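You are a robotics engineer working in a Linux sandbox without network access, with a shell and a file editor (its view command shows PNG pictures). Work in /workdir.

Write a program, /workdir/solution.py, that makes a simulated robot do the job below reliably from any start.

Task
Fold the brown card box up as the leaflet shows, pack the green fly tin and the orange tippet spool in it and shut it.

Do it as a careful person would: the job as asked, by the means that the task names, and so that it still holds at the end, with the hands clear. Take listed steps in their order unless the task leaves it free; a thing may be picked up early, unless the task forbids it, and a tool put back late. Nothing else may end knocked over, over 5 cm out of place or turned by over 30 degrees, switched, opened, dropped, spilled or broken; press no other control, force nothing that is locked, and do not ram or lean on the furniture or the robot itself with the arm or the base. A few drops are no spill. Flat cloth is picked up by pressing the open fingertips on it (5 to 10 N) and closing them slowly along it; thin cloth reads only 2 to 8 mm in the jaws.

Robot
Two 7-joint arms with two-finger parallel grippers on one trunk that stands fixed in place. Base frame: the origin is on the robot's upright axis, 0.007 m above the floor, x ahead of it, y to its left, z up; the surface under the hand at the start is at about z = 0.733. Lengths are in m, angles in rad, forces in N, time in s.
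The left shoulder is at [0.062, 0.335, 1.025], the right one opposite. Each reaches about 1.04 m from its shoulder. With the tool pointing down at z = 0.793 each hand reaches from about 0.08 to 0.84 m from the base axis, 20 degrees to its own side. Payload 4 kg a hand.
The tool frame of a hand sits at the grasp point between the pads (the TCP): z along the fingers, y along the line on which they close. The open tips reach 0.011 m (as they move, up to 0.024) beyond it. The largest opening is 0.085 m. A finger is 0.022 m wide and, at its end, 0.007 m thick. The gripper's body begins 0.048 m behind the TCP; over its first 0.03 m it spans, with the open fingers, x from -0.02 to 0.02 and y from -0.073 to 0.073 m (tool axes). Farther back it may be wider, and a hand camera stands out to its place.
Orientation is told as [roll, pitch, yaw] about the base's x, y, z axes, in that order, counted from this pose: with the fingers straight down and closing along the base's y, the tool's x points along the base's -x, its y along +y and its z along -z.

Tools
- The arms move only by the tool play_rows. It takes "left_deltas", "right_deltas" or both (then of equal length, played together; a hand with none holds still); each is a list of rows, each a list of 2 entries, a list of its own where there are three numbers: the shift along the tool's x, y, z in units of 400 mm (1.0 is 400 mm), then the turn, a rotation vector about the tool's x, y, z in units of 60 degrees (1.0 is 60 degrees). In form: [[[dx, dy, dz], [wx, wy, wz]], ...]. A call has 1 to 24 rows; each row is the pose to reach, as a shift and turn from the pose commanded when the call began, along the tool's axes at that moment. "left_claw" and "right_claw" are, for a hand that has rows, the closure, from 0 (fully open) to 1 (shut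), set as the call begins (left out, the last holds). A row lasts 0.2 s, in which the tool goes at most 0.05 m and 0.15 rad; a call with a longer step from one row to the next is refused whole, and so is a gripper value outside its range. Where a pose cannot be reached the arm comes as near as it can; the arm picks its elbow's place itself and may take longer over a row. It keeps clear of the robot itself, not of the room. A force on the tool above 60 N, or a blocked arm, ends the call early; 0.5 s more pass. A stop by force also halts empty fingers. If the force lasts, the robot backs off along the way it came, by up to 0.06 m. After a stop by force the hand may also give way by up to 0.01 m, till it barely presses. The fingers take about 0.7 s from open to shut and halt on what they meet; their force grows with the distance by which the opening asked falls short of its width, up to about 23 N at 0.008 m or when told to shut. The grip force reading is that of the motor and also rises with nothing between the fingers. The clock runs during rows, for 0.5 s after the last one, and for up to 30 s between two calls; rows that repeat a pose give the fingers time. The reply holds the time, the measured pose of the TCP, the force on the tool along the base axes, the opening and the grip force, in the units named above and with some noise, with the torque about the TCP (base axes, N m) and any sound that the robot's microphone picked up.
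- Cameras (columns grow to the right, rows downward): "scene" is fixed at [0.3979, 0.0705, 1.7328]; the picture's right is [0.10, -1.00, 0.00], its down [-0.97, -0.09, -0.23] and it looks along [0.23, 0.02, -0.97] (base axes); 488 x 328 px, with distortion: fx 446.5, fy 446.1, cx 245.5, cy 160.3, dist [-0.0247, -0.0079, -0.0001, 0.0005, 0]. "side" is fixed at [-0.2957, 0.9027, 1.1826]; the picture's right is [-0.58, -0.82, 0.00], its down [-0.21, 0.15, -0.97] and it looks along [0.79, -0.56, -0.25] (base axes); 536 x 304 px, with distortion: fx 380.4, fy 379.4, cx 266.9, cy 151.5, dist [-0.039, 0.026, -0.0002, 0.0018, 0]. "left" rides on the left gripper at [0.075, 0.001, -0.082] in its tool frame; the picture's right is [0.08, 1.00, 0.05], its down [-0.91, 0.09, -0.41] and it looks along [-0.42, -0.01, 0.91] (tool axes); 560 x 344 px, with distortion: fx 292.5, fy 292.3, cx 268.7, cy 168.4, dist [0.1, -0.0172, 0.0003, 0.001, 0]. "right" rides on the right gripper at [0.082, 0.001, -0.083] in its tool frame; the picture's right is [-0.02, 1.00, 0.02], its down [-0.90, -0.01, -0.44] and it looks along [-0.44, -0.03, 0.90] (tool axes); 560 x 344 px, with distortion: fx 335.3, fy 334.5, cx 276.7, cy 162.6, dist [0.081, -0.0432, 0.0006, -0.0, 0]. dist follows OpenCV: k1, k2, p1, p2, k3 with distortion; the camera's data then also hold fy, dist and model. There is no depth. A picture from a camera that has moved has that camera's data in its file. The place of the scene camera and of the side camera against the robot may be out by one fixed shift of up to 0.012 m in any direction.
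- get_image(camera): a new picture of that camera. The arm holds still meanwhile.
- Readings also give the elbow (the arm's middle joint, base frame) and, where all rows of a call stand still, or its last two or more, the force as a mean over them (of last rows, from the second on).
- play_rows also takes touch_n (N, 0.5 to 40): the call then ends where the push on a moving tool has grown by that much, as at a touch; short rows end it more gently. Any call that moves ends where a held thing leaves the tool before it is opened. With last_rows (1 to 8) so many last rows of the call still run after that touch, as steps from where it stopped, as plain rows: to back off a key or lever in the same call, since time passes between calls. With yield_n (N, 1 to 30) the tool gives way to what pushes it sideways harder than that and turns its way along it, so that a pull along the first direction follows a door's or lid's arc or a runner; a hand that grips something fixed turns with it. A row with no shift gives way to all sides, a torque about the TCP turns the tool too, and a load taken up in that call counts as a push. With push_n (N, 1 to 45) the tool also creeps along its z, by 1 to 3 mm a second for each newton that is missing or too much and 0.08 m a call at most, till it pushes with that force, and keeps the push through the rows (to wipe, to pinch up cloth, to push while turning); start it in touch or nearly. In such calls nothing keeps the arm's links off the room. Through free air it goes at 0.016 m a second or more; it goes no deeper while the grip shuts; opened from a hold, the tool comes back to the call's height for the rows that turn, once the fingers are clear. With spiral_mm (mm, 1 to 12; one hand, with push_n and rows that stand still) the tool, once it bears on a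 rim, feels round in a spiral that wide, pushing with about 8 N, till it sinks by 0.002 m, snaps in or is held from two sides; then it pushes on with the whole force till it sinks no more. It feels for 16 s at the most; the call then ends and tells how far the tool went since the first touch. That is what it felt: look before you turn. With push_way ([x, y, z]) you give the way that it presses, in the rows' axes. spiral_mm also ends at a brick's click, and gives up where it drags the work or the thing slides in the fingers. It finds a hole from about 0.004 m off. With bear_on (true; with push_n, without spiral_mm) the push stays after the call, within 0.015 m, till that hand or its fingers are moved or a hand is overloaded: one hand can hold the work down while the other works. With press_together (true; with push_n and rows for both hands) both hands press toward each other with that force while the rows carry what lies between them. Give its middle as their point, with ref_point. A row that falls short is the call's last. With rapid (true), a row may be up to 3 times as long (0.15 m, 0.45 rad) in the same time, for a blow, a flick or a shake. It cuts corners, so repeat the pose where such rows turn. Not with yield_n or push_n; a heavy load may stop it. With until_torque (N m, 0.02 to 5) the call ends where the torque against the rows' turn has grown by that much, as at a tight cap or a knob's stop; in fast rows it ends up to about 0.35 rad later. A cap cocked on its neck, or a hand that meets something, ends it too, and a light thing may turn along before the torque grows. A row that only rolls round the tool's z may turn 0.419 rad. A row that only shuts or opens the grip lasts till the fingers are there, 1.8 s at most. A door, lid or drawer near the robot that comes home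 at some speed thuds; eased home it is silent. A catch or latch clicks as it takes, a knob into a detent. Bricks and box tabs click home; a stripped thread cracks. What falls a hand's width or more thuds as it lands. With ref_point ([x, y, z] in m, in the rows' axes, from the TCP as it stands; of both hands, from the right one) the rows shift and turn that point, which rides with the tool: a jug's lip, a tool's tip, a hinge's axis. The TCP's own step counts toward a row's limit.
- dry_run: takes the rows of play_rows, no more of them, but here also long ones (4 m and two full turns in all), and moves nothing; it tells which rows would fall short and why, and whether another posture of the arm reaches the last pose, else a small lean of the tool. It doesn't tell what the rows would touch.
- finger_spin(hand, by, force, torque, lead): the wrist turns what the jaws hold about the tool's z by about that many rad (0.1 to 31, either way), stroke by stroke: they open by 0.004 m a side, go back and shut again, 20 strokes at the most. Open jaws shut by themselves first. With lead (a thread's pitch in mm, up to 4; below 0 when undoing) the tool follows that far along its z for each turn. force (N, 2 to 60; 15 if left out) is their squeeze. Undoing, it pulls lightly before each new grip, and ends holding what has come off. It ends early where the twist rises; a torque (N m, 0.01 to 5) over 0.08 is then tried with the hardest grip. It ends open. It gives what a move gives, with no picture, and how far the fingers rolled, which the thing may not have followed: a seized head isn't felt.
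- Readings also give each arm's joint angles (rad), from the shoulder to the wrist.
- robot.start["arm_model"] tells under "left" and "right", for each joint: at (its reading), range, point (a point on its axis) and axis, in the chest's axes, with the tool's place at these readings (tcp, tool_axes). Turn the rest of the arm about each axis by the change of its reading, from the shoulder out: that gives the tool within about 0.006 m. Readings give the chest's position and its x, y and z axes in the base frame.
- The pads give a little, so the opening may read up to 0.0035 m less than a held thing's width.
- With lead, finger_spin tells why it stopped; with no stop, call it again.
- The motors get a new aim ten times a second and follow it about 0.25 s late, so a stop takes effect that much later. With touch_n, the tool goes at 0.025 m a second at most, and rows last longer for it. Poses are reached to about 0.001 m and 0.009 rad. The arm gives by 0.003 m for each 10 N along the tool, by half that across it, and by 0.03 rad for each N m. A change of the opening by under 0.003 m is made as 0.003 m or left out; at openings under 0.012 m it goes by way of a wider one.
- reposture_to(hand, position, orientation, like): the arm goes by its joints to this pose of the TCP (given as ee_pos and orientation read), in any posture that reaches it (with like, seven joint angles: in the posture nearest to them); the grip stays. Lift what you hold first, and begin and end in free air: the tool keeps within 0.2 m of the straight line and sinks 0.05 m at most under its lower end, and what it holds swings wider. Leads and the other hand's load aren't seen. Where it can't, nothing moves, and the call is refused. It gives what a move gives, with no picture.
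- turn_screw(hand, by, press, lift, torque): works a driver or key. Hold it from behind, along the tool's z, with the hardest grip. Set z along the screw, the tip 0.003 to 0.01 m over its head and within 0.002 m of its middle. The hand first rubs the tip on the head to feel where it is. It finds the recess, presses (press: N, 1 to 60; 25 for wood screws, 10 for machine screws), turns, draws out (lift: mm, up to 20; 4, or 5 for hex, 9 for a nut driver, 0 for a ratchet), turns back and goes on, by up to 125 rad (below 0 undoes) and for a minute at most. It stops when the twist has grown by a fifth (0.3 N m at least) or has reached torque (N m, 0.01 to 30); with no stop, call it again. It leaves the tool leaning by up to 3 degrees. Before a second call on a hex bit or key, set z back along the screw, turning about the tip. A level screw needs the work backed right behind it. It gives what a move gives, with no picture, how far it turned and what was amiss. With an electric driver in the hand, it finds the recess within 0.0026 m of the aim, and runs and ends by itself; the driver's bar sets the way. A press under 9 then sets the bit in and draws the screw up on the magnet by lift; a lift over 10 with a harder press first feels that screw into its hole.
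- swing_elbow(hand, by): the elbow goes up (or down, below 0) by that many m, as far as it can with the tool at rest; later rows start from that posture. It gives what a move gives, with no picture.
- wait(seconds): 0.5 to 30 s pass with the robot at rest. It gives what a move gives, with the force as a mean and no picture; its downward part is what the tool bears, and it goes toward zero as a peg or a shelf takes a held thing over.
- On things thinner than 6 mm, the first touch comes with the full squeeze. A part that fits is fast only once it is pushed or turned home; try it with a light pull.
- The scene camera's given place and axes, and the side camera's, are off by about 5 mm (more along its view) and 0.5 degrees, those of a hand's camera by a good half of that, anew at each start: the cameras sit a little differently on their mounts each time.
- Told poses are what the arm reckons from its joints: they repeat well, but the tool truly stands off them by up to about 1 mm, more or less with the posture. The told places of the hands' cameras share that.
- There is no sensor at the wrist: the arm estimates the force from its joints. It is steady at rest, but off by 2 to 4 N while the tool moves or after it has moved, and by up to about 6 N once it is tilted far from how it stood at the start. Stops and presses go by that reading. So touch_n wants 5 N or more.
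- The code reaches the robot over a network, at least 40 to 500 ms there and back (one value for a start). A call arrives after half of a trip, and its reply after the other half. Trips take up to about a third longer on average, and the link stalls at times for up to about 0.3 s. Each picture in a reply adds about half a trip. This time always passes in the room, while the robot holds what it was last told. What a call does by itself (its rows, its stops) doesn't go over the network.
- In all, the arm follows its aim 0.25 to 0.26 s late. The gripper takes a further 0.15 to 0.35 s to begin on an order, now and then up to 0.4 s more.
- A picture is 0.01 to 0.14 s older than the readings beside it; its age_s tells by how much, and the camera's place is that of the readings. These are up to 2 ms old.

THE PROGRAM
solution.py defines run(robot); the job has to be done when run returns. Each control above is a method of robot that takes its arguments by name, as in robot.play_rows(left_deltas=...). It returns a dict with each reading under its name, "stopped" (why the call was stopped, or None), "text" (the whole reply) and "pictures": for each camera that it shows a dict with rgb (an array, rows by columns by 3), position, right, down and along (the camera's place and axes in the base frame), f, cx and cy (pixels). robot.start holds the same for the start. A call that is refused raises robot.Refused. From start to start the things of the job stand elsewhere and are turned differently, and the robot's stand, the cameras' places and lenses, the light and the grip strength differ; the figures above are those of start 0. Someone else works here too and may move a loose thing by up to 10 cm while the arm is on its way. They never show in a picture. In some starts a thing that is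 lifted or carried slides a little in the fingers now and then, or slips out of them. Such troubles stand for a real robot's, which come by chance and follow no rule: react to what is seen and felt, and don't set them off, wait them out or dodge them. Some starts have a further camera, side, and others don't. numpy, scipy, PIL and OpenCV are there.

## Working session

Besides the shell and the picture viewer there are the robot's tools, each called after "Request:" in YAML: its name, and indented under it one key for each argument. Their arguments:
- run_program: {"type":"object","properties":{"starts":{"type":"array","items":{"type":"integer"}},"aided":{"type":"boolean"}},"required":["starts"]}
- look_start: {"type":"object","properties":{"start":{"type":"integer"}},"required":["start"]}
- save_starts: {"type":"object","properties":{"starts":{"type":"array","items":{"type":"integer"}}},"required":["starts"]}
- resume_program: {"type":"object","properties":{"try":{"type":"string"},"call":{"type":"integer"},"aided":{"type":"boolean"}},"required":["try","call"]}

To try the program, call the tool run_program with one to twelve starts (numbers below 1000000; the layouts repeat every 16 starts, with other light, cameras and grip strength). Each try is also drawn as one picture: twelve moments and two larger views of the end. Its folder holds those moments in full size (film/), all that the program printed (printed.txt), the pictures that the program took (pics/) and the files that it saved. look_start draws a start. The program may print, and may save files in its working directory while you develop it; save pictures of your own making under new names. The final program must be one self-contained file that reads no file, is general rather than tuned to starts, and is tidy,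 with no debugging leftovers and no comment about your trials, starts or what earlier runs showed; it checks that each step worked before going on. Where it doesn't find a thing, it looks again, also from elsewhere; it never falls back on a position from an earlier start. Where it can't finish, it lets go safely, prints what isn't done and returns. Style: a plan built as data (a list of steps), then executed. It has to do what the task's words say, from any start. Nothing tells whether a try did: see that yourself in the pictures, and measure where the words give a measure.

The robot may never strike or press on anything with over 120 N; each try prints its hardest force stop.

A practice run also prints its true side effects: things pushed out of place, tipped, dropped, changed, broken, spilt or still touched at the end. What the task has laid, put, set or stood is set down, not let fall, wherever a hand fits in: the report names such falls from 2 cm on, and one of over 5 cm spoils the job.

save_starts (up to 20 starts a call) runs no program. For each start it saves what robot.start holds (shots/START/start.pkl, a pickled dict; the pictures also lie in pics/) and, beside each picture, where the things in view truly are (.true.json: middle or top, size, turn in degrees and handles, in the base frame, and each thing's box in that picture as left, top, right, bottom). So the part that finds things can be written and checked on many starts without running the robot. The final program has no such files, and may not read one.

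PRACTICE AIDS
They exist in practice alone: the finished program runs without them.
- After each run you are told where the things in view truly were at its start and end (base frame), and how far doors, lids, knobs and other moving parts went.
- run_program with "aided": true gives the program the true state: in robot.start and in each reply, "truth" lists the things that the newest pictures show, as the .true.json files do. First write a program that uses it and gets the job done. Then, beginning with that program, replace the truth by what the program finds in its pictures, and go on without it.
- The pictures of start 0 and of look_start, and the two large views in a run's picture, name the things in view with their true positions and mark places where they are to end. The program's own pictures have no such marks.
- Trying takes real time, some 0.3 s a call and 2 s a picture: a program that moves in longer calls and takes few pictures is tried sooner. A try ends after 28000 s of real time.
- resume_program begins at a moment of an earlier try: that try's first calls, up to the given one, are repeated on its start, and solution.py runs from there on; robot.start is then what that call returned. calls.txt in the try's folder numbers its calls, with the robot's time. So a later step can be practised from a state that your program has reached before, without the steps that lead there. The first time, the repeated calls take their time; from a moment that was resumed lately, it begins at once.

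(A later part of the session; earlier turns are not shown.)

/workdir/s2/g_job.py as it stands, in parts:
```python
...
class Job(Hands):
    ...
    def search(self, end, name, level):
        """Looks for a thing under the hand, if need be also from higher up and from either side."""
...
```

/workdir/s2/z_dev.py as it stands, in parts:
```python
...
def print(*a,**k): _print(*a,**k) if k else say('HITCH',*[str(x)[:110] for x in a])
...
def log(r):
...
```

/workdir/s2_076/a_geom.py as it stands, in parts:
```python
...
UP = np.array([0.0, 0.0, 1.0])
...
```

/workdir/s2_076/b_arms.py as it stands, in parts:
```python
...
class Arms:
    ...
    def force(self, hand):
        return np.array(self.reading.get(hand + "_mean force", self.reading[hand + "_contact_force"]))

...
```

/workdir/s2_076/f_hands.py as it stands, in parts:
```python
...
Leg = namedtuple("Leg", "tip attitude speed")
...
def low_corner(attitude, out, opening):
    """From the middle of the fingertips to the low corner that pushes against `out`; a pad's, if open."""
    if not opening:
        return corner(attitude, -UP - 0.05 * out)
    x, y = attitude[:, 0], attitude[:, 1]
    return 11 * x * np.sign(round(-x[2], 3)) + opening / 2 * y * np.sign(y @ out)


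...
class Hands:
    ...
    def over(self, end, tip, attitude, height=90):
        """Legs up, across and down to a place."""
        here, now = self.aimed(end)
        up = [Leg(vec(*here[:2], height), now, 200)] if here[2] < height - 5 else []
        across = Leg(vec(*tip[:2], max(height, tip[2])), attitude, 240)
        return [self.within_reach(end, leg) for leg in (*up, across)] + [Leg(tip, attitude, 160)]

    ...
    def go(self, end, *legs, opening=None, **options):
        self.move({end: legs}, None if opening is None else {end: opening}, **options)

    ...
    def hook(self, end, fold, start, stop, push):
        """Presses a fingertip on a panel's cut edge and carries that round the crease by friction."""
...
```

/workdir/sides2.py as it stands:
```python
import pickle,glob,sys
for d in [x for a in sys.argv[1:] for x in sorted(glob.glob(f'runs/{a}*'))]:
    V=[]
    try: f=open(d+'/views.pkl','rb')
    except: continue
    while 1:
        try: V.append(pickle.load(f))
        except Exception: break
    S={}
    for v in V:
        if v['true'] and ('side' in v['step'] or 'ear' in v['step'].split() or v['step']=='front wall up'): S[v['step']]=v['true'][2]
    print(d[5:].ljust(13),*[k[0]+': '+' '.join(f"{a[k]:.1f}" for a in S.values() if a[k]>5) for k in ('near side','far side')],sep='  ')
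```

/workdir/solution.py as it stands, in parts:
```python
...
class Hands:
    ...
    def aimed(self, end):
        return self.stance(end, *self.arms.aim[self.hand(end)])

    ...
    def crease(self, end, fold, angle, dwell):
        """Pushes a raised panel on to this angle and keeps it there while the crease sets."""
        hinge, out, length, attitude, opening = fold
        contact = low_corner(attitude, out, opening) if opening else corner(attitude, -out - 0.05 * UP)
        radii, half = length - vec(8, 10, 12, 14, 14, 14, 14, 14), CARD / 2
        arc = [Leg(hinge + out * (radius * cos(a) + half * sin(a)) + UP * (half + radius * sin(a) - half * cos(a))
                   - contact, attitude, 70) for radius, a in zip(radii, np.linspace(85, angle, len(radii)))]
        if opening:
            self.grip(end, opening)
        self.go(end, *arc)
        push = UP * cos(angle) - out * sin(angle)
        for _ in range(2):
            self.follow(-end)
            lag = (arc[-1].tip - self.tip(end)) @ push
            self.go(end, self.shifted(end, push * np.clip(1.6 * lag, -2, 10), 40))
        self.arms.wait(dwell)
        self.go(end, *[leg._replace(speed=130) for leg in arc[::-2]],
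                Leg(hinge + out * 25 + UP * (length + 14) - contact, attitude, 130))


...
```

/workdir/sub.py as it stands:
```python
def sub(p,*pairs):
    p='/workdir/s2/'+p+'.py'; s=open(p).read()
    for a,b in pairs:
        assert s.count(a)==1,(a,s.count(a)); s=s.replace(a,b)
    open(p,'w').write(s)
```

Request:
resume_program:
  try: "076_start85"
  call: 211
  aided: true

```text
start 85: the program ran to its end; ended at 454 s after 46 calls; force stops 0; side effects: none; picture: runs/083_start85/film.png
truly, at the start (base frame, m): brown card box middle [0.547, -0.087, 0.748], turned 157.0 degrees; green fly tin middle [0.64, 0.277, 0.754], turned 83.0 degrees; brown card box inside top [0.547, -0.089, 0.749], turned 157.0 degrees; orange tippet spool middle [0.57, -0.399, 0.754], turned -111.0 degrees; brown card box left lid wing middle [0.576, -0.296, 0.748], turned to 0.0 degrees (shut 90.0, open 0.0); brown card box lid flap middle [0.447, -0.327, 0.748], turned to -0.0 degrees (shut 90.0, open 0.0); brown card box lid middle [0.479, -0.252, 0.748], turned to -0.0 degrees (shut 90.0, open 0.0); brown card box right front ear middle [0.472, 0.042, 0.748], turned to -0.0 degrees (shut 90.0, open 0.0); brown card box inner wall middle [0.607, 0.054, 0.748], turned to -0.0 degrees (shut 90.0, open 0.0); brown card box wall top middle [0.595, 0.026, 0.748], turned to -0.0 degrees (shut 90.0, open 0.0); brown card box front wall middle [0.583, -0.002, 0.748], turned to -0.0 degrees (shut 90.0, open 0.0); brown card box back wall middle [0.512, -0.172, 0.748], turned to -0.0 degrees (shut 90.0, open 0.0); brown card box left back ear middle [0.622, -0.216, 0.748], turned to 0.0 degrees (shut 90.0, open 0.0); brown card box right lid wing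 middle [0.379, -0.213, 0.748], turned to 0.0 degrees (shut 90.0, open 0.0); brown card box right side middle [0.437, -0.041, 0.748], turned to -0.0 degrees (shut 90.0, open 0.0); brown card box right back ear middle [0.403, -0.124, 0.748], turned to 0.0 degrees (shut 90.0, open 0.0)
truly, at the end (base frame, m): brown card box middle [0.488, -0.029, 0.748], turned -175.0 degrees; green fly tin middle [0.64, 0.277, 0.754], turned 83.0 degrees; brown card box inside top [0.488, -0.031, 0.75], turned -175.0 degrees; orange tippet spool middle [0.57, -0.399, 0.754], turned -111.0 degrees; brown card box wall top middle [0.482, 0.031, 0.803], turned to 89.1 degrees (shut 90.0, open 0.0); brown card box front wall middle [0.482, 0.035, 0.776], turned to 89.5 degrees (shut 90.0, open 0.0); brown card box inner wall middle [0.482, 0.028, 0.776], turned to 90.1 degrees (shut 90.0, open 0.0); brown card box left front ear middle [0.544, 0.037, 0.776], turned to 89.6 degrees (shut 90.0, open 0.0); brown card box right front ear middle [0.42, 0.025, 0.776], turned to 89.6 degrees (shut 90.0, open 0.0); brown card box lid middle [0.505, -0.207, 0.748], turned to -0.1 degrees (shut 90.0, open 0.0); brown card box lid flap middle [0.512, -0.288, 0.748], turned to 0.0 degrees (shut 90.0, open 0.0); brown card box back wall middle [0.496, -0.121, 0.748], turned to 0.1 degrees (shut 90.0, open 0.0); brown card box right lid wing middle [0.398, -0.22, 0.748], turned to 0.1 degrees (shut 90.0, open 0.0); brown card box left side middle [0.579, -0.021, 0.776], turned to 89.4 degrees (shut 90.0, open 0.0); brown card box left lid wing middle [0.612, -0.199, 0.748], turned to 0.1 degrees (shut 90.0, open 0.0); brown card box right side middle [0.396, -0.038, 0.776], turned to 89.3 degrees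 (shut 90.0, open 0.0)
truly, parts that move: brown card box left lid wing turns from 90 (shut) to 0 (open) degrees: 0 at the start, 0 to 0.1 on the way, 0.1 at the end; brown card box lid flap turns from 90 (shut) to 0 (open) degrees: -0 at the start, -0 to -0 on the way, 0 at the end; brown card box lid turns from 90 (shut) to 0 (open) degrees: -0 at the start, -0.2 to -0 on the way, -0.1 at the end; brown card box right front ear turns from 90 (shut) to 0 (open) degrees: -0 at the start, -0 to 92.4 on the way, 89.6 at the end; brown card box inner wall turns from 90 (shut) to 0 (open) degrees: -0 at the start, -0 to 109.9 on the way, 90.1 at the end; brown card box wall top turns from 90 (shut) to 0 (open) degrees: -0 at the start, -0 to 90.3 on the way, 89.1 at the end; brown card box front wall turns from 90 (shut) to 0 (open) degrees: -0 at the start, -0 to 90.6 on the way, 89.5 at the end; brown card box back wall turns from 90 (shut) to 0 (open) degrees: -0 at the start, -0 to 2 on the way, 0.1 at the end
```

```bash
cd /workdir && cut -c1-160 $(ls -d runs/*_start85 | tail -1)/log.txt | sed -n 11,70p
```

```text
#179 402s roll_inner_wall: F[-0.3 -127.4 58.0]f[-0 3 -1] 
#180 403s stroke: F[0.0 -109.7 42.2]f[1 -6 6] WT=38 IW=67 
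#181 404s stroke: F[-0.2 -99.4 50.9]f[1 -3 6] FW=52 
#182 405s stroke: F[-0.1 -87.5 57.5]f[2 -1 6] FW=64 
#183 406s stroke: F[-0.5 -74.5 61.1]f[0 0 6] FW=77 
#184 407s stroke: F[-0.6 -61.9 61.5]f[2 -1 4] FW=90 FFE=90 NFE=90 
#185 409s stroke: F[-0.9 -62.6 60.1]f[1 -2 8] WT=42 
#186 410s stroke: F[-0.8 -62.6 60.3]f[6 -5 16] WT=47 
#187 412s roll_inner_wall: F[-0.9 -60.3 57.1]f[9 -7 33] WT=86 NS=89 
#188 420s roll_inner_wall: WT=90 
#189 421s stroke: F[-1.2 -60.2 57.4]f[2 -5 11] WT=86 
#190 422s stroke: F[-2.1 -49.6 57.6]f[-0 -8 10] FFE=92 NFE=92 
#191 423s stroke: F[0.9 -39.4 51.4]f[-0 3 0] FW=85 WT=61 IW=73 FFE=89 NFE=89 
#192 424s stroke: F[-0.3 -37.8 50.1]f[1 3 5] WT=57 IW=80 
#193 425s stroke: F[-0.5 -38.2 45.2]f[2 2 4] FW=87 WT=61 IW=91 
#194 426s stroke: F[0.6 -34.9 38.6]f[0 2 2] 
#195 427s stroke: F[-0.7 -32.8 32.3]f[-1 0 2] WT=63 
#196 428s stroke: F[-0.9 -31.5 26.2]f[0 2 2] 
#197 429s bear: B[1.4 42.0 6.1]f[2 3 40] IW=92 
#198 431s draw_tabs: F[-1.0 -26.9 12.5]f[1 2 0] WT=66 
#199 432s draw_tabs: F[-0.8 -24.4 5.3]f[0 2 0] IW=90 
#200 432s draw_tabs: F[-1.1 -34.8 4.7]f[1 4 -2] FW=89 IW=103 
#201 434s draw: F[-0.8 -42.2 6.4]f[1 4 -0] WT=70 IW=106 
#202 436s draw: F[0.1 -45.8 6.5]f[-0 9 -0] B[1.4 41.7 6.1]f[1 -2 42] IW=110 
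#203 437s draw: F[0.3 -45.9 7.4]f[-3 16 0] B[1.4 41.6 6.3]f[1 -6 42] 
#204 438s draw: F[0.2 -46.0 9.9]f[-3 20 -6] B[1.5 41.5 6.5]f[1 -9 43] box[-1.5 -0.8 1.4 0.6] BW=2 
#205 439s draw: F[1.1 -46.8 10.4]f[-3 25 -7] B[1.9 40.9 6.9]f[-1 -13 42] 
#206 440s draw: B[2.0 40.7 6.9]f[-1 -15 43] 
#207 442s draw_tabs: F[-0.6 -34.2 12.2]f[-1 0 -0] B[1.9 40.8 6.4]f[1 1 30] box[-1.1 -1.6 -0.3 1.0] 
#208 443s draw_tabs: F[-0.3 -34.5 73.4]f[1 1 -1] 
#209 447s press_tabs: F[-0.1 -48.2 57.8]f[8 -3 31] WT=90 IW=90  heard: click, click
#210 449s press_tabs: box[-1.6 -0.4 -0.6 0.9] 
#211 450s press_tabs: F[0.1 -49.9 70.8]f[-1 2 -0] 
#212 452s let_go: F[-0.5 -50.0 81.4]f[0 2 -1] B[1.4 41.4 14.7]f[0 1 2] 
#213 454s stand_back: F[-0.3 -100.2 120.5]f[1 2 -2] B[-0.2 189.9 119.9]f[-1 1 2] 
   seen-true [2.2 0.5 0.3 0.1] WT=93/89 IW=98/90 FFE=86/90 FBE=85/88
DONE
real 99
```

```bash
cd /workdir; cp -r s2 s2_083; ./V 073_start76 11; ./V 048_start12 11;  ./V 048_start12 10; python3 - <<'E'
import re,glob
for d in sorted(glob.glob('runs/*_start*')):
    try: L=open(d+'/log.txt').read()
    except: continue
    if '== 13 ' not in L or '== 10 ' not in L or int(d[5:8])<48: continue
    o=d[5:].ljust(12)
    for s in (10,11,12):
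        t=[l for l in L.split(f'== {s} ')[1].split(f'== {s+1} ')[0].split('\n') if ' hook:' in l and ' B[' in l]
        m=re.search(r'B(\[.*?\]f\[.*?\])',t[-1]); a=re.findall(r'(?:NW|FWi|flap)=(\d+)',' '.join(t))
        o+=' | '+(m[1]+' '+(a[-1] if a else '')).ljust(34)
    print(o)
E
```

```text
== 11 near wing up (call 218)
#219 403s fold_wing: B[139.8 240.2 90.6]f[1 1 1] 
#220 406s hold: F[-23.8 181.4 4.6]f[3 -1 19] 
#221 408s bear: F[-23.9 181.5 4.5]f[1 -3 28] 
#222 410s hook: B[128.6 187.2 6.1]f[2 0 8] 
#223 412s hook: B[146.9 187.6 3.2]f[1 -1 1] 
#224 413s hook: B[138.7 187.7 4.1]f[8 -0 4] 
#225 414s bear: F[-23.9 181.6 4.6]f[-10 -1 23] B[138.4 187.8 4.3]f[14 -2 5] 
#226 416s hook: B[134.7 188.1 17.7]f[12 -2 -1] 
#227 418s hook: B[125.3 188.0 34.1]f[9 0 4] 
#228 419s hook: F[-24.0 181.7 4.5]f[0 -3 27] B[110.0 188.2 45.9]f[7 1 7] 
#229 422s crease: B[63.1 188.0 16.9]f[1 1 2] 
#230 422s crease: B[62.6 188.0 14.9]f[1 1 2] 
#231 424s crease: 
#232 431s crease: B[63.9 187.6 15.9]f[0 2 2] 
#233 433s crease: B[120.6 187.7 64.1]f[1 -0 0] 
#234 435s let_go: F[-23.8 181.8 14.0]f[-0 2 0] B[120.2 187.9 74.4]f[0 -0 -0] 
   seen [0.1 0.2 0.0 0.1] FW=90 WT=90 IW=89 FS=91 FWi=95 FFE=89 FBE=89 NS=91 NW=95 NFE=89 NBE=89
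== 12 flap up (call 237)
== 11 near wing up (call 220)
#221 372s fold_wing: B[140.5 240.7 90.2]f[-2 -1 0] 
#222 376s hold: F[-24.3 182.0 4.6]f[-0 -4 14] 
#223 377s bear: F[-24.3 182.0 4.4]f[3 -7 30] 
#224 379s hook: B[128.1 187.7 6.1]f[-3 1 9] 
#225 380s hook: B[147.2 188.1 3.3]f[-3 -1 0] 
#226 382s hook: B[139.4 188.0 3.8]f[4 -1 4] 
#227 383s bear: F[-25.3 182.5 4.6]f[-11 -4 24] B[137.3 189.1 3.9]f[12 1 7] box[-1.1 0.4 -0.6 0.1] 
#228 384s bear: B[136.9 189.1 3.9]f[14 -1 6] 
#229 385s hook: B[133.6 189.5 16.7]f[13 1 1] NW=17 
#230 386s hook: B[124.0 189.4 33.9]f[12 2 8] NW=42 
#231 388s hook: F[-25.4 182.5 4.5]f[0 -6 28] B[103.9 189.4 47.9]f[5 3 12] NW=72 
#232 390s crease: B[64.3 188.3 17.3]f[-1 1 3] NW=157 
#233 391s crease: B[62.9 188.4 13.8]f[-2 -0 3] NW=164 
#234 392s crease: B[63.4 188.3 15.2]f[-2 -1 3] NW=161 
#235 399s crease: 
#236 401s crease: B[119.8 188.3 64.9]f[-4 -1 -1] NW=95 
#237 403s let_go: F[-24.1 182.4 14.1]f[-3 -1 -2] B[120.0 188.4 74.8]f[-3 -1 -1] 
   seen-true [-0.1 0.1 0.6 0.1] WT=89/94 IW=89/85
== 12 flap up (call 240)
== 10 far wing up (call 200)
#201 338s fold_wing: B[-139.8 240.0 90.4]f[-3 -1 -1] box[0.1 -0.5 -0.6 -0.0] 
#202 341s hold: F[25.9 181.4 4.5]f[2 -3 19] 
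#203 342s bear: F[25.9 181.3 4.4]f[2 -5 30] 
#204 344s hook: B[-128.2 187.9 6.1]f[-1 1 4] 
#205 346s hook: B[-146.4 188.2 3.4]f[-2 -1 -0] 
#206 347s hook: B[-138.6 188.1 4.8]f[-11 -3 -2] 
#207 348s bear: F[26.1 181.7 4.4]f[9 -5 32] B[-138.0 188.9 5.9]f[-14 -4 -2] FWi=3 
#208 349s bear: 
#209 350s hook: B[-132.7 189.3 21.7]f[-13 -3 0] FWi=24 
#210 352s hook: B[-123.7 189.0 35.9]f[-10 -2 2] FWi=45 
#211 353s hook: F[26.1 181.9 4.5]f[1 -4 30] B[-110.0 189.1 46.0]f[-8 -0 3] FWi=66 
#212 355s crease: B[-63.9 188.2 17.3]f[-4 -1 4] FWi=157 
#213 356s crease: B[-62.5 188.1 13.9]f[-3 -1 4] FWi=164 
#214 357s crease: B[-63.2 188.4 15.6]f[-2 -2 3] FWi=160 
#215 364s crease: 
#216 366s crease: B[-119.3 188.1 65.2]f[-1 -0 -1] FWi=94 
#217 368s let_go: F[25.9 181.7 14.5]f[-1 1 -3] B[-118.5 188.2 75.6]f[-3 -1 -2] 
   seen-true [0.4 0.6 0.6 -0.0] WT=89/94 IW=89/85
== 11 near wing up (call 220)
048_start12  | [-110.0 189.1 46.0]f[-8 -0 3] 66   | [103.9 189.4 47.9]f[5 3 12] 72     | [1.0 259.9 45.5]f[2 6 14] 76      
048_start17  | [-109.3 190.3 46.8]f[-8 0 6] 68    | [104.7 187.9 47.1]f[6 -0 11] 72    | [0.5 265.2 43.6]f[2 7 8] 68       
048_start19  | [-107.2 189.5 47.1]f[-5 1 5] 70    | [102.9 187.1 48.5]f[6 2 11] 74     | [0.1 263.1 45.1]f[4 6 10] 73      
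048_start20  | [-107.5 188.6 47.3]f[-4 2 5] 68    | [107.0 187.7 47.1]f[8 2 8] 70      | [-0.4 264.8 44.0]f[3 8 8] 69      
048_start22  | [-106.4 189.4 47.1]f[-3 1 2] 69    | [107.6 187.2 46.4]f[6 3 9] 69      | [0.2 266.2 43.6]f[3 9 8] 69       
048_start23  | [-108.4 190.2 46.2]f[-4 2 6] 68    | [106.1 186.9 47.0]f[8 2 9] 70      | [0.5 264.5 43.9]f[3 8 10] 70      
048_start24  | [-108.6 191.2 46.2]f[-6 1 6] 66    | [107.5 187.1 40.6]f[4 -1 0] 79     | [0.5 266.1 43.7]f[3 7 9] 70       
048_start31  | [-109.6 189.7 47.2]f[-3 2 3] 68    | [110.5 187.1 44.8]f[9 1 5] 64      | [-0.0 267.4 43.5]f[3 9 7] 68      
049_start18  | [-109.0 189.8 45.8]f[-6 1 4] 67    | [104.4 188.0 48.1]f[6 3 13] 73     | [-0.0 267.1 43.2]f[3 8 9] 68      
049_start21  | [-109.2 189.5 46.9]f[-3 0 6] 68    | [107.9 188.3 46.3]f[8 1 12] 68     | [-0.1 264.5 44.1]f[1 5 13] 71     
049_start25  | [-105.9 189.9 47.8]f[-7 3 6] 71    | [101.3 187.8 47.5]f[8 2 11] 74     | [0.2 267.0 42.9]f[3 9 9] 67       
049_start26  | [-109.7 189.3 45.7]f[-5 1 4] 66    | [106.2 187.3 46.6]f[4 -0 6] 69     | [0.3 264.9 44.1]f[2 6 11] 70      
049_start27  | [-108.4 189.5 46.6]f[-6 -1 3] 68   | [104.6 187.3 47.9]f[7 1 12] 71     | [0.3 264.9 44.3]f[1 6 9] 70       
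049_start29  | [-106.7 189.2 47.2]f[-5 2 5] 70    | [102.4 187.7 47.2]f[5 3 10] 75     | [-0.1 264.6 44.5]f[5 8 10] 71     
049_start30  | [-106.8 190.0 47.0]f[-5 3 4] 70    | [106.7 187.8 47.2]f[9 2 11] 70     | [0.0 266.6 43.8]f[2 9 10] 69      
049_start32  | [-104.0 189.3 47.5]f[-4 1 6] 73    | [107.5 187.9 47.1]f[8 2 10] 70     | [0.5 262.7 44.4]f[5 7 11] 72      
052_start28  | [-108.2 188.3 46.3]f[-4 2 4] 69    | [108.7 188.2 45.9]f[8 2 8] 68      | [-0.3 264.1 44.3]f[2 7 14] 72     
052_start32  | [-105.8 190.9 46.5]f[-5 3 7] 69    | [109.6 188.1 45.4]f[8 2 8] 67      | [0.0 263.5 44.3]f[4 6 9] 71       
052_start33  | [-108.0 189.5 46.4]f[-6 2 5] 68    | [101.6 187.5 43.1]f[2 2 -0] 73     | [0.5 264.5 44.1]f[4 7 11] 70      
052_start34  | [-110.9 189.9 45.6]f[-7 5 6] 66    | [106.8 188.2 46.8]f[7 5 11] 69     | [0.3 265.6 44.0]f[2 11 11] 70     
052_start35  | [-108.7 190.2 45.9]f[-5 4 4] 67    | [108.0 187.2 46.3]f[9 1 8] 69      | [-0.5 266.0 43.6]f[3 8 9] 70      
052_start36  | [-110.8 188.0 45.8]f[-8 1 0] 65    | [104.6 187.0 47.8]f[5 3 12] 73     | [-0.8 263.6 44.2]f[4 8 11] 71     
052_start37  | [-108.7 190.0 46.4]f[-6 3 4] 67    | [108.7 187.6 46.0]f[6 2 7] 67      | [0.5 266.8 43.7]f[2 9 11] 68      
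052_start38  | [-108.2 190.4 46.5]f[-5 0 5] 66    | [108.0 187.7 47.3]f[9 1 9] 68      | [-0.6 261.2 43.9]f[1 6 9] 76      
065_start1   | [-108.1 190.4 46.7]f[-5 4 5] 68    | [110.3 187.6 45.9]f[8 4 8] 65      | [-0.2 265.3 44.1]f[5 8 11] 70     
065_start13  | [-106.8 190.7 46.8]f[-4 2 8] 68    | [108.8 187.4 46.9]f[5 1 12] 73     | [-0.4 262.7 44.5]f[3 4 14] 74     
065_start4   | [-109.0 190.1 46.5]f[-6 2 5] 68    | [103.6 187.6 48.0]f[6 3 10] 74     | [0.8 265.0 44.0]f[4 8 13] 71      
065_start8   | [-108.1 189.8 46.4]f[-6 3 5] 67    | [107.6 186.7 46.3]f[7 1 10] 69     | [-0.5 267.0 43.0]f[2 8 10] 68     
073_start69  | [-102.8 189.7 43.9]f[-4 1 3]       | [103.6 188.4 45.3]f[7 1 7]         | [0.7 265.1 43.9]f[3 9 12]         
073_start71  | [-107.7 190.2 46.7]f[-6 2 2]       | [108.3 187.2 46.4]f[7 -0 8]        | [0.1 265.1 44.2]f[2 6 9]          
073_start76  | [-105.2 190.1 47.5]f[-3 3 6]       | [110.0 188.2 45.9]f[7 1 7]         | [-0.5 264.1 44.2]f[2 7 12]        
073_start79  | [-108.5 189.5 46.5]f[-5 -1 6]      | [109.8 187.0 45.4]f[8 0 6]         | [-0.1 264.2 44.3]f[4 6 10]        
```

```bash
cd /workdir && python3 - <<'E'
from sub import sub
sub('f_hands',
('''        """Gets shut fingers behind a panel, which is hooked up first if it lies flat."""
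        if start < 25:
            self.hook(end, fold, 0, 60, push)
        else:
            beside = fold.hinge + fold.out * (fold.length + 8) + 10 * UP - low_corner(fold.attitude, fold.out, 0)
            self.go(end, *self.over(end, beside, fold.attitude, 75), opening=0)
''','''        """Gets shut fingers behind a panel: off its edge as they hook it up, else from the side once it is raised."""
        foot = fold.hinge - low_corner(fold.attitude, fold.out, 0)
        if start < 25:
            self.hook(end, fold, 0, 60, push)
            self.go(end, Leg(foot + 5 * fold.out + (fold.length - 7) * UP, fold.attitude, 70))
        if start >= 25 or self.force(end)[2] > 14:
            beside = foot + fold.out * (fold.length + 8) + 10 * UP
            self.go(end, *self.over(end, beside, fold.attitude, 75), opening=0)
'''))
E
LAST=13 ./B; python3 fake.py 0 2>&1 | tail -8
```

```text
-- 0 t=630 calls=324
```

Request:
run_program:
  starts: [92,8,32,15]
  aided: true

```text
start 92: the program ran to its end; ended at 471 s after 263 calls; force stops 0; side effects: none; picture: runs/084_start92/film.png
truly, at the start (base frame, m): brown card box middle [0.487, 0.263, 0.744], turned 163.0 degrees; green fly tin middle [0.521, 0.589, 0.751], turned 91.0 degrees; brown card box inside top [0.487, 0.262, 0.745], turned 163.0 degrees; orange tippet spool middle [0.611, -0.15, 0.751], turned -93.0 degrees; brown card box lid flap middle [0.412, 0.014, 0.744], turned to -0.0 degrees (shut 90.0, open 0.0); brown card box lid middle [0.436, 0.093, 0.744], turned to -0.0 degrees (shut 90.0, open 0.0); brown card box right lid wing middle [0.332, 0.12, 0.744], turned to 0.0 degrees (shut 90.0, open 0.0); brown card box left lid wing middle [0.538, 0.059, 0.744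], turned to 0.0 degrees (shut 90.0, open 0.0); brown card box inner wall middle [0.531, 0.41, 0.744], turned to 0.0 degrees (shut 90.0, open 0.0); brown card box back wall middle [0.461, 0.175, 0.744], turned to -0.0 degrees (shut 90.0, open 0.0); brown card box wall top middle [0.522, 0.381, 0.744], turned to -0.0 degrees (shut 90.0, open 0.0); brown card box right back ear middle [0.347, 0.211, 0.744], turned to 0.0 degrees (shut 90.0, open 0.0); brown card box front wall middle [0.513, 0.351, 0.744], turned to -0.0 degrees (shut 90.0, open 0.0); brown card box left back ear middle [0.575, 0.143, 0.744], turned to 0.0 degrees (shut 90.0, open 0.0); brown card box right front ear middle [0.399, 0.384, 0.744], turned to -0.0 degrees (shut 90.0, open 0.0); brown card box left front ear middle [0.627, 0.316, 0.744], turned to -0.0 degrees (shut 90.0, open 0.0)
truly, at the end (base frame, m): brown card box middle [0.467, 0.217, 0.744], turned 179.0 degrees; green fly tin middle [0.521, 0.589, 0.751], turned 91.0 degrees; brown card box inside top [0.467, 0.215, 0.745], turned 179.0 degrees; orange tippet spool middle [0.611, -0.15, 0.751], turned -93.0 degrees; brown card box wall top middle [0.468, 0.278, 0.799], turned to 94.6 degrees (shut 90.0, open 0.0); brown card box front wall middle [0.468, 0.281, 0.772], turned to 89.5 degrees (shut 90.0, open 0.0); brown card box lid flap middle [0.465, -0.034, 0.763], turned to 55.2 degrees (shut 90.0, open 0.0); brown card box inner wall middle [0.468, 0.274, 0.771], turned to 84.6 degrees (shut 90.0, open 0.0); brown card box right front ear middle [0.406, 0.278, 0.771], turned to 89.6 degrees (shut 90.0, open 0.0); brown card box left front ear middle [0.53, 0.277, 0.771], turned to 89.6 degrees (shut 90.0, open 0.0); brown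 card box lid middle [0.465, 0.038, 0.744], turned to 0.0 degrees (shut 90.0, open 0.0); brown card box right lid wing middle [0.38, 0.036, 0.764], turned to 94.3 degrees (shut 90.0, open 0.0); brown card box left lid wing middle [0.551, 0.035, 0.764], turned to 95.5 degrees (shut 90.0, open 0.0); brown card box right side middle [0.376, 0.218, 0.772], turned to 89.9 degrees (shut 90.0, open 0.0); brown card box left side middle [0.559, 0.216, 0.772], turned to 89.9 degrees (shut 90.0, open 0.0); brown card box back wall middle [0.466, 0.125, 0.744], turned to -0.0 degrees (shut 90.0, open 0.0)
truly, parts that move: brown card box lid flap turns from 90 (shut) to 0 (open) degrees: -0 at the start, -0 to 101.5 on the way, 55.2 at the end; brown card box lid turns from 90 (shut) to 0 (open) degrees: -0 at the start, -0.1 to 0.1 on the way, 0 at the end; brown card box right lid wing turns from 90 (shut) to 0 (open) degrees: 0 at the start, 0 to 161.3 on the way, 94.3 at the end; brown card box left lid wing turns from 90 (shut) to 0 (open) degrees: 0 at the start, 0 to 163 on the way, 95.5 at the end; brown card box inner wall turns from 90 (shut) to 0 (open) degrees: 0 at the start, 0 to 108.4 on the way, 84.6 at the end; brown card box back wall turns from 90 (shut) to 0 (open) degrees: -0 at the start, -0.1 to 1 on the way, -0 at the end; brown card box wall top turns from 90 (shut) to 0 (open) degrees: -0 at the start, -1 to 97.1 on the way, 94.6 at the end; brown card box right back ear turns from 90 (shut) to 0 (open) degrees: 0 at the start, -29.2 to 149.7 on the way, 87.8 at the end

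start 8: the program ran to its end; ended at 626 s after 286 calls; force stops 0; side effects: none; picture: runs/084_start8/film.png
truly, at the start (base frame, m): brown card box middle [0.552, -0.052, 0.738], turned 157.0 degrees; green fly tin middle [0.703, 0.244, 0.745], turned 77.0 degrees; brown card box inside top [0.552, -0.053, 0.74], turned 157.0 degrees; orange tippet spool middle [0.583, -0.398, 0.745], turned -118.0 degrees; brown card box lid flap middle [0.449, -0.29, 0.738], turned to -0.0 degrees (shut 90.0, open 0.0); brown card box left lid wing middle [0.579, -0.261, 0.738], turned to 0.0 degrees (shut 90.0, open 0.0); brown card box lid middle [0.481, -0.215, 0.738], turned to -0.0 degrees (shut 90.0, open 0.0); brown card box right front ear middle [0.479, 0.078, 0.738], turned to -0.0 degrees (shut 90.0, open 0.0); brown card box inner wall middle [0.613, 0.089, 0.738], turned to 0.0 degrees (shut 90.0, open 0.0); brown card box wall top middle [0.601, 0.061, 0.738], turned to -0.0 degrees (shut 90.0, open 0.0); brown card box front wall middle [0.589, 0.032, 0.738], turned to -0.0 degrees (shut 90.0, open 0.0); brown card box back wall middle [0.516, -0.136, 0.738], turned to -0.0 degrees (shut 90.0, open 0.0); brown card box left back ear middle [0.626, -0.182, 0.738], turned to 0.0 degrees (shut 90.0, open 0.0); brown card box right lid wing middle [0.382, -0.175, 0.738], turned to 0.0 degrees (shut 90.0, open 0.0); brown card box right side middle [0.443, -0.004, 0.738], turned to -0.0 degrees (shut 90.0, open 0.0); brown card box right back ear middle [0.407, -0.087, 0.738], turned to 0.0 degrees (shut 90.0, open 0.0)
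truly, at the end (base frame, m): brown card box middle [0.522, -0.052, 0.738], turned -176.0 degrees; green fly tin middle [0.703, 0.244, 0.745], turned 77.0 degrees; brown card box inside top [0.522, -0.054, 0.74], turned -176.0 degrees; orange tippet spool middle [0.583, -0.398, 0.745], turned -118.0 degrees; brown card box wall top middle [0.518, 0.009, 0.793], turned to 91.1 degrees (shut 90.0, open 0.0); brown card box front wall middle [0.518, 0.012, 0.766], turned to 89.5 degrees (shut 90.0, open 0.0); brown card box lid flap middle [0.538, -0.301, 0.758], turned to 57.8 degrees (shut 90.0, open 0.0); brown card box inner wall middle [0.518, 0.005, 0.766], turned to 88.1 degrees (shut 90.0, open 0.0); brown card box right front ear middle [0.456, 0.005, 0.766], turned to 89.6 degrees (shut 90.0, open 0.0); brown card box left front ear middle [0.58, 0.013, 0.766], turned to 89.6 degrees (shut 90.0, open 0.0); brown card box lid middle [0.534, -0.23, 0.738], turned to 0.0 degrees (shut 90.0, open 0.0); brown card box right lid wing middle [0.449, -0.238, 0.758], turned to 95.7 degrees (shut 90.0, open 0.0); brown card box left lid wing middle [0.619, -0.227, 0.759], turned to 94.9 degrees (shut 90.0, open 0.0); brown card box right side middle [0.431, -0.058, 0.766], turned to 90.0 degrees (shut 90.0, open 0.0); brown card box left side middle [0.614, -0.046, 0.766], turned to 90.0 degrees (shut 90.0, open 0.0); brown card box back wall middle [0.528, -0.143, 0.738], turned to -0.0 degrees (shut 90.0, open 0.0)
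truly, parts that move: brown card box lid flap turns from 90 (shut) to 0 (open) degrees: -0 at the start, -0 to 107.6 on the way, 57.8 at the end; brown card box left lid wing turns from 90 (shut) to 0 (open) degrees: 0 at the start, 0 to 162.3 on the way, 94.9 at the end; brown card box lid turns from 90 (shut) to 0 (open) degrees: -0 at the start, -0.1 to 0.1 on the way, 0 at the end; brown card box right front ear turns from 90 (shut) to 0 (open) degrees: -0 at the start, -28.3 to 150.8 on the way, 89.6 at the end; brown card box inner wall turns from 90 (shut) to 0 (open) degrees: 0 at the start, 0 to 109 on the way, 88.1 at the end; brown card box wall top turns from 90 (shut) to 0 (open) degrees: -0 at the start, -0 to 97.4 on the way, 91.1 at the end; brown card box front wall turns from 90 (shut) to 0 (open) degrees: -0 at the start, -0 to 90.5 on the way, 89.5 at the end; brown card box back wall turns from 90 (shut) to 0 (open) degrees: -0 at the start, -0.1 to 0.3 on the way, -0 at the end

start 32: the program ran to its end; ended at 512 s after 281 calls; force stops 0; side effects: none; picture: runs/084_start32/film.png
truly, at the start (base frame, m): brown card box middle [0.609, 0.14, 0.734], turned -155.0 degrees; green fly tin middle [0.649, 0.463, 0.741], turned 33.0 degrees; brown card box inside top [0.61, 0.138, 0.736], turned -155.0 degrees; orange tippet spool middle [0.712, -0.156, 0.741], turned -63.0 degrees; brown card box inner wall middle [0.543, 0.278, 0.734], turned to -0.0 degrees (shut 90.0, open 0.0); brown card box wall top middle [0.556, 0.251, 0.734], turned to -0.0 degrees (shut 90.0, open 0.0); brown card box front wall middle [0.569, 0.223, 0.734], turned to -0.0 degrees (shut 90.0, open 0.0); brown card box left front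 ear middle [0.678, 0.272, 0.734], turned to -0.0 degrees (shut 90.0, open 0.0); brown card box right front ear middle [0.463, 0.17, 0.734], turned to -0.0 degrees (shut 90.0, open 0.0); brown card box left side middle [0.716, 0.191, 0.734], turned to -0.0 degrees (shut 90.0, open 0.0); orange t-shirt middle [0.81, -0.49, 0.76], its own corners (two of the hem, then the upper outer ends) [[0.741, -0.374, 0.734], [0.813, -0.59, 0.734], [0.9, -0.467, 0.736], [0.838, -0.406, 0.734]], the middle of its top edge [0.892, -0.499, 0.745], 18% lying open
truly, at the end (base frame, m): brown card box middle [0.591, -0.003, 0.734], turned -177.0 degrees; green fly tin middle [0.649, 0.463, 0.741], turned 33.0 degrees; brown card box inside top [0.591, -0.005, 0.736], turned -177.0 degrees; orange tippet spool middle [0.632, -0.376, 0.741], turned -63.0 degrees; brown card box wall top middle [0.587, 0.058, 0.789], turned to 89.9 degrees (shut 90.0, open 0.0); brown card box front wall middle [0.587, 0.061, 0.762], turned to 89.5 degrees (shut 90.0, open 0.0); brown card box inner wall middle [0.588, 0.054, 0.762], turned to 89.3 degrees (shut 90.0, open 0.0); brown card box lid flap middle [0.605, -0.253, 0.753], turned to 55.1 degrees (shut 90.0, open 0.0); brown card box right front ear middle [0.525, 0.054, 0.762], turned to 89.6 degrees (shut 90.0, open 0.0); brown card box left front ear middle [0.65, 0.061, 0.762], turned to 89.6 degrees (shut 90.0, open 0.0); brown card box lid middle [0.601, -0.181, 0.734], turned to 0.0 degrees (shut 90.0, open 0.0); brown card box left lid wing middle [0.686, -0.179, 0.754], turned to 95.6 degrees (shut 90.0, open 0.0); brown card box right lid wing middle [0.516, -0.189, 0.754], turned to 94.4 degrees (shut 90.0, open 0.0); brown card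 box right side middle [0.499, -0.008, 0.762], turned to 89.9 degrees (shut 90.0, open 0.0); brown card box left side middle [0.682, 0.002, 0.762], turned to 89.9 degrees (shut 90.0, open 0.0); brown card box back wall middle [0.596, -0.095, 0.734], turned to -0.0 degrees (shut 90.0, open 0.0)
truly, parts that move: brown card box inner wall turns from 90 (shut) to 0 (open) degrees: -0 at the start, -0 to 109.4 on the way, 89.3 at the end; brown card box wall top turns from 90 (shut) to 0 (open) degrees: -0 at the start, -0.6 to 97.3 on the way, 89.9 at the end; brown card box front wall turns from 90 (shut) to 0 (open) degrees: -0 at the start, -0 to 90.5 on the way, 89.5 at the end; brown card box left front ear turns from 90 (shut) to 0 (open) degrees: -0 at the start, -27.9 to 150.6 on the way, 89.6 at the end; brown card box right front ear turns from 90 (shut) to 0 (open) degrees: -0 at the start, -28.2 to 151.5 on the way, 89.6 at the end; brown card box left side turns from 90 (shut) to 0 (open) degrees: -0 at the start, -0 to 146.7 on the way, 89.9 at the end; brown card box right back ear turns from 90 (shut) to 0 (open) degrees: 0 at the start, -28.1 to 149.1 on the way, 87.5 at the end; brown card box right lid wing turns from 90 (shut) to 0 (open) degrees: 0 at the start, -0.1 to 162.2 on the way, 94.4 at the end

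start 15: the program ran to its end; ended at 498 s after 284 calls; force stops 0; side effects: none; picture: runs/084_start15/film.png
truly, at the start (base frame, m): brown card box middle [0.599, -0.155, 0.746], turned 128.0 degrees; green fly tin middle [0.783, 0.121, 0.752], turned -67.0 degrees; brown card box inside top [0.598, -0.156, 0.747], turned 128.0 degrees; orange tippet spool middle [0.7, -0.493, 0.753], turned -88.0 degrees; brown card box left lid wing middle [0.524, -0.352, 0.746], turned to 0.0 degrees (shut 90.0, open 0.0); brown card box left back ear middle [0.603, -0.305, 0.746], turned to 0.0 degrees (shut 90.0, open 0.0); brown card box lid middle [0.46, -0.266, 0.746], turned to -0.0 degrees (shut 90.0, open 0.0); brown card box lid flap middle [0.396, -0.317, 0.746], turned to 0.0 degrees (shut 90.0, open 0.0); brown card box back wall middle [0.528, -0.212, 0.746], turned to -0.0 degrees (shut 90.0, open 0.0); brown card box left side middle [0.674, -0.249, 0.746], turned to -0.0 degrees (shut 90.0, open 0.0); brown card box right lid wing middle [0.391, -0.184, 0.746], turned to 0.0 degrees (shut 90.0, open 0.0); brown card box right back ear middle [0.455, -0.118, 0.746], turned to 0.0 degrees (shut 90.0, open 0.0); brown card box left front ear middle [0.744, -0.193, 0.746], turned to -0.0 degrees (shut 90.0, open 0.0); brown card box front wall middle [0.671, -0.098, 0.746], turned to -0.0 degrees (shut 90.0, open 0.0); brown card box right side middle [0.525, -0.062, 0.746], turned to 0.0 degrees (shut 90.0, open 0.0); box leaflet middle [0.897, -0.233, 0.877], turned -97.0 degrees
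truly, at the end (base frame, m): brown card box middle [0.583, 0.016, 0.746], turned 176.0 degrees; green fly tin middle [0.744, 0.281, 0.752], turned -67.0 degrees; brown card box inside top [0.583, 0.015, 0.747], turned 176.0 degrees; orange tippet spool middle [0.7, -0.493, 0.753], turned -88.0 degrees; brown card box wall top middle [0.587, 0.077, 0.801], turned to 90.0 degrees (shut 90.0, open 0.0); brown card box front wall middle [0.588, 0.081, 0.773], turned to 89.5 degrees (shut 90.0, open 0.0); brown card box lid flap middle [0.565, -0.233, 0.765], turned to 56.0 degrees (shut 90.0, open 0.0); brown card box inner wall middle [0.587, 0.073, 0.774], turned to 89.2 degrees (shut 90.0, open 0.0); brown card box left front ear middle [0.649, 0.073, 0.773], turned to 89.6 degrees (shut 90.0, open 0.0); brown card box right front ear middle [0.525, 0.082, 0.773], turned to 89.6 degrees (shut 90.0, open 0.0); brown card box lid middle [0.57, -0.161, 0.746], turned to 0.0 degrees (shut 90.0, open 0.0); brown card box left lid wing middle [0.655, -0.17, 0.766], turned to 96.3 degrees (shut 90.0, open 0.0); brown card box right lid wing middle [0.485, -0.158, 0.766], turned to 93.2 degrees (shut 90.0, open 0.0); brown card box left side middle [0.674, 0.01, 0.773], turned to 90.1 degrees (shut 90.0, open 0.0); brown card box right side middle [0.492, 0.023, 0.773], turned to 90.0 degrees (shut 90.0, open 0.0); brown card box back wall middle [0.577, -0.075, 0.746], turned to -0.0 degrees (shut 90.0, open 0.0)
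truly, parts that move: brown card box left lid wing turns from 90 (shut) to 0 (open) degrees: 0 at the start, 0 to 161.8 on the way, 96.3 at the end; brown card box left back ear turns from 90 (shut) to 0 (open) degrees: 0 at the start, -27.9 to 149.2 on the way, 86.7 at the end; brown card box lid turns from 90 (shut) to 0 (open) degrees: -0 at the start, -0.1 to 0.1 on the way, 0 at the end; brown card box lid flap turns from 90 (shut) to 0 (open) degrees: 0 at the start, 0 to 105.3 on the way, 56 at the end; brown card box back wall turns from 90 (shut) to 0 (open) degrees: -0 at the start, -0.1 to 0.1 on the way, -0 at the end; brown card box left side turns from 90 (shut) to 0 (open) degrees: -0 at the start, -0 to 146.9 on the way, 90.1 at the end; brown card box right lid wing turns from 90 (shut) to 0 (open) degrees: 0 at the start, 0 to 162.3 on the way, 93.2 at the end; brown card box right back ear turns from 90 (shut) to 0 (open) degrees: 0 at the start, -26 to 153.6 on the way, 87.5 at the end
```

```bash
cd /workdir && ./S 084; python3 sides2.py 084_; for d in runs/084_*; do echo $d; grep -E "square_sides: .|get_behind" $d/log.txt | cut -c1-140; grep stroke $d/log.txt | sed -n 3,9p | cut -c11-100; done
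```

```text
-- 084_start15: [12] DONE; [12] real 617; 
   looks/step: 1:2 
-- 084_start32: [12] DONE; [12] real 672; 
   looks/step: 1:2 
-- 084_start8: [12] DONE; [12] real 743; 
   looks/step: 1:2 2:2 
-- 084_start92: [12] DONE; [12] real 619; 
   looks/step: 
084_start15    n: 86.2 86.2 86.1 84.6 84.6 84.1 84.0  f: 87.0 85.5 85.4 85.9 85.9 85.2
084_start32    n: 87.1 87.1 87.1 84.2 84.2 85.5 85.5  f: 86.8 84.7 84.7 84.9 84.9 84.9
084_start8     n: 87.6 87.6 87.5 84.7 84.7 84.2 84.2  f: 87.2 85.6 85.6 85.3 85.3 85.3
084_start92    n: 87.2 87.2 87.1 84.2 84.2 85.1 85.1  f: 87.0 85.7 85.6 85.7 85.7 85.7
runs/084_start15
#184 340s square_sides: F[-100.7 -0.8 51.2]f[-4 -1 0] B[102.4 0.2 50.5]f[5 0 -0] box[0.9 -0.0 -0.9 0.8] FS=92 FFE=88 NS=92 
#186 346s square_sides: F[-118.1 0.1 121.1]f[-0 -1 2] B[117.9 0.2 119.9]f[1 -1 -0] FS=88 FFE=85 NS=87 
#232 410s get_behind: B[-103.5 189.5 48.6]f[-3 1 7] FWi=76 
#254 449s get_behind: B[100.9 187.4 48.1]f[6 3 10] NW=77 
#275 485s get_behind: B[0.0 255.5 46.4]f[3 6 12] flap=83 
stroke: F[0.4 -65.8 77.4]f[-0 -2 2] FW=90 WT=11 IW=12 FFE=90 
stroke: F[-0.7 -49.5 71.9]f[-0 -5 2] WT=32 IW=25 FFE=91 NFE=91 
stroke: F[-0.4 -38.8 70.5]f[1 -4 3] WT=43 
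stroke: F[-0.1 -40.6 67.9]f[-0 1 6] WT=46 
stroke: F[-0.3 -40.8 63.5]f[1 -1 11] FW=87 WT=65 IW=23 FFE=89 NFE=90 
stroke: F[-0.3 -40.4 55.9]f[2 0 11] WT=90 FS=89 NS=89 
stroke: F[-1.0 -38.4 52.3]f[1 -1 14] WT=97 FS=90 NS=90 
runs/084_start32
#181 346s square_sides: F[-103.0 -1.6 51.5]f[-4 -0 -1] B[101.8 -0.1 50.7]f[7 0 2] box[-0.7 -1.2 -0.4 0.4] FS=92 NS=92 
#183 351s square_sides: F[-117.4 -0.3 120.1]f[1 -0 -0] B[117.9 0.6 120.4]f[2 -0 1] FS=88 NS=88 
#231 422s get_behind: B[-103.4 188.9 47.9]f[-3 -0 7] box[-2.1 -0.0 -0.4 -1.1] FWi=74 
#252 462s get_behind: B[100.9 187.4 48.7]f[6 -0 12] NW=79 
#272 500s get_behind: B[0.3 256.3 45.9]f[5 4 11] flap=80 
stroke: F[-0.2 -66.0 77.5]f[-1 -2 -1] FW=90 WT=6 IW=16 
stroke: F[-1.3 -49.3 72.1]f[1 -4 2] WT=25 IW=35 FFE=91 NFE=91 
stroke: F[-0.5 -39.0 71.2]f[-2 -3 3] WT=34 
stroke: F[-0.7 -39.6 69.9]f[-0 0 7] WT=36 IW=36 
stroke: F[-0.8 -42.5 63.3]f[2 -1 8] FW=83 WT=64 IW=34 FFE=89 NFE=89 
stroke: F[-0.7 -40.0 56.3]f[-0 1 11] FW=85 WT=84 FS=89 NS=89 
stroke: F[-1.2 -37.8 52.3]f[1 0 10] FW=87 WT=91 
runs/084_start8
#185 427s square_sides: F[-102.2 -0.9 51.3]f[-5 2 -1] B[102.1 0.6 49.9]f[5 2 3] FS=92 NS=92 
#187 433s square_sides: F[-118.6 0.6 121.0]f[-0 1 -2] B[117.9 0.5 120.3]f[-1 0 1] FS=88 NS=88 
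#234 516s get_behind: B[-102.7 186.5 48.3]f[-6 -0 8] box[-0.8 -0.5 -1.1 -0.5] FWi=76 
#256 565s get_behind: B[103.1 187.4 47.7]f[7 1 13] NW=72 
#277 610s get_behind: B[-0.1 256.0 46.2]f[2 5 10] flap=81 
stroke: F[-0.4 -65.6 76.6]f[-0 -2 -0] FW=90 WT=8 IW=14 
stroke: F[-1.5 -48.0 72.1]f[0 -5 1] WT=28 IW=31 FFE=90 
stroke: F[-1.4 -37.1 70.8]f[-1 -3 3] WT=37 
stroke: F[-1.7 -38.8 69.4]f[1 2 8] WT=40 
stroke: F[-1.7 -41.9 62.6]f[1 3 7] FW=83 WT=66 
stroke: F[-1.6 -40.0 56.4]f[1 1 10] WT=84 IW=30 FS=89 
stroke: F[-2.0 -36.4 51.8]f[-2 1 9] FW=87 WT=91 IW=32 FS=90 NS=90 
runs/084_start92
#163 308s square_sides: F[-102.6 -1.4 51.4]f[-5 2 0] B[102.8 -0.3 50.6]f[7 2 5] box[-0.3 -1.4 -0.4 0.5] FS=92 NS=92 
#165 314s square_sides: F[-118.1 -0.5 120.3]f[3 1 1] B[117.8 0.5 120.5]f[-1 -0 1] FS=88 NS=88 
#212 385s get_behind: B[-104.8 189.4 48.1]f[-8 1 9] FWi=74 
#233 423s get_behind: B[102.5 188.1 48.2]f[6 1 11] NW=74 
#254 460s get_behind: B[0.4 254.9 39.2]f[-1 2 2] flap=82 
stroke: F[-0.3 -66.1 77.6]f[5 -0 -0] box[-1.3 -2.7 -0.7 0.4] FW=90 WT=8 IW=17 
stroke: F[-1.5 -48.9 71.7]f[2 -2 3] WT=27 IW=34 FFE=91 
stroke: F[-1.4 -39.6 70.7]f[3 -4 3] WT=35 
stroke: F[-1.2 -41.8 69.4]f[4 2 12] FW=88 WT=41 
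stroke: F[-1.4 -44.2 60.0]f[3 1 10] FW=82 WT=76 IW=32 FFE=89 
stroke: F[-1.5 -42.0 55.9]f[2 3 12] FW=84 WT=84 FS=90 NS=90 
stroke: F[-2.3 -39.5 53.0]f[3 3 17] WT=81 IW=45 
```

```bash
cd /workdir && grep -E "stroke|draw" runs/084_start92/log.txt | sed -n 9,17p | cut -c1-120; LAST=13 ./B 084_start92 10; python3 - <<'E'
s=open('solution.py').read()
s=s.replace("        self.go(end, *arc)\n","""        t0=self.aimed(end)[0]
        if t0[2]<25:
            for k in (.3,.5,.65,.8): self.go(end, arc[0]._replace(tip=t0+k*(arc[0].tip-t0)))
        for l in arc: self.go(end, l)
""").replace("if start >= 25 or self.force(end)[2] > 14:","if fold.out[0]<0.5:")
open('solution.py','w').write(s)
E
```

```text
#178 333s stroke: F[-2.3 -39.5 53.0]f[3 3 17] WT=81 IW=45 
#179 334s stroke: F[-1.3 -34.0 41.5]f[1 4 5] FW=88 WT=96 IW=43 
#180 335s stroke: F[-1.0 -31.0 34.2]f[1 2 4] IW=47 
#181 336s stroke: F[-1.6 -30.4 27.7]f[3 4 5] IW=52 
#183 338s draw_tabs: F[-0.7 -27.1 13.3]f[1 3 1] IW=57 
#184 339s draw_tabs: F[-0.3 -24.8 5.2]f[2 2 0] 
#185 340s draw_tabs: F[-0.0 -31.2 4.4]f[0 8 -1] B[-0.5 37.8 6.4]f[1 6 34] box[-2.1 -4.9 -0.7 0.6] IW=64 
#186 342s draw: F[0.2 -36.0 4.8]f[3 13 -1] B[-1.3 34.5 6.5]f[0 -1 34] box[-2.0 -8.9 -0.7 0.6] 
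#187 343s draw: F[-0.1 -42.4 6.1]f[1 13 -1] B[-0.9 33.3 6.6]f[-1 -6 32] WT=83 IW=83 == 10 far wing up (call 200)
```

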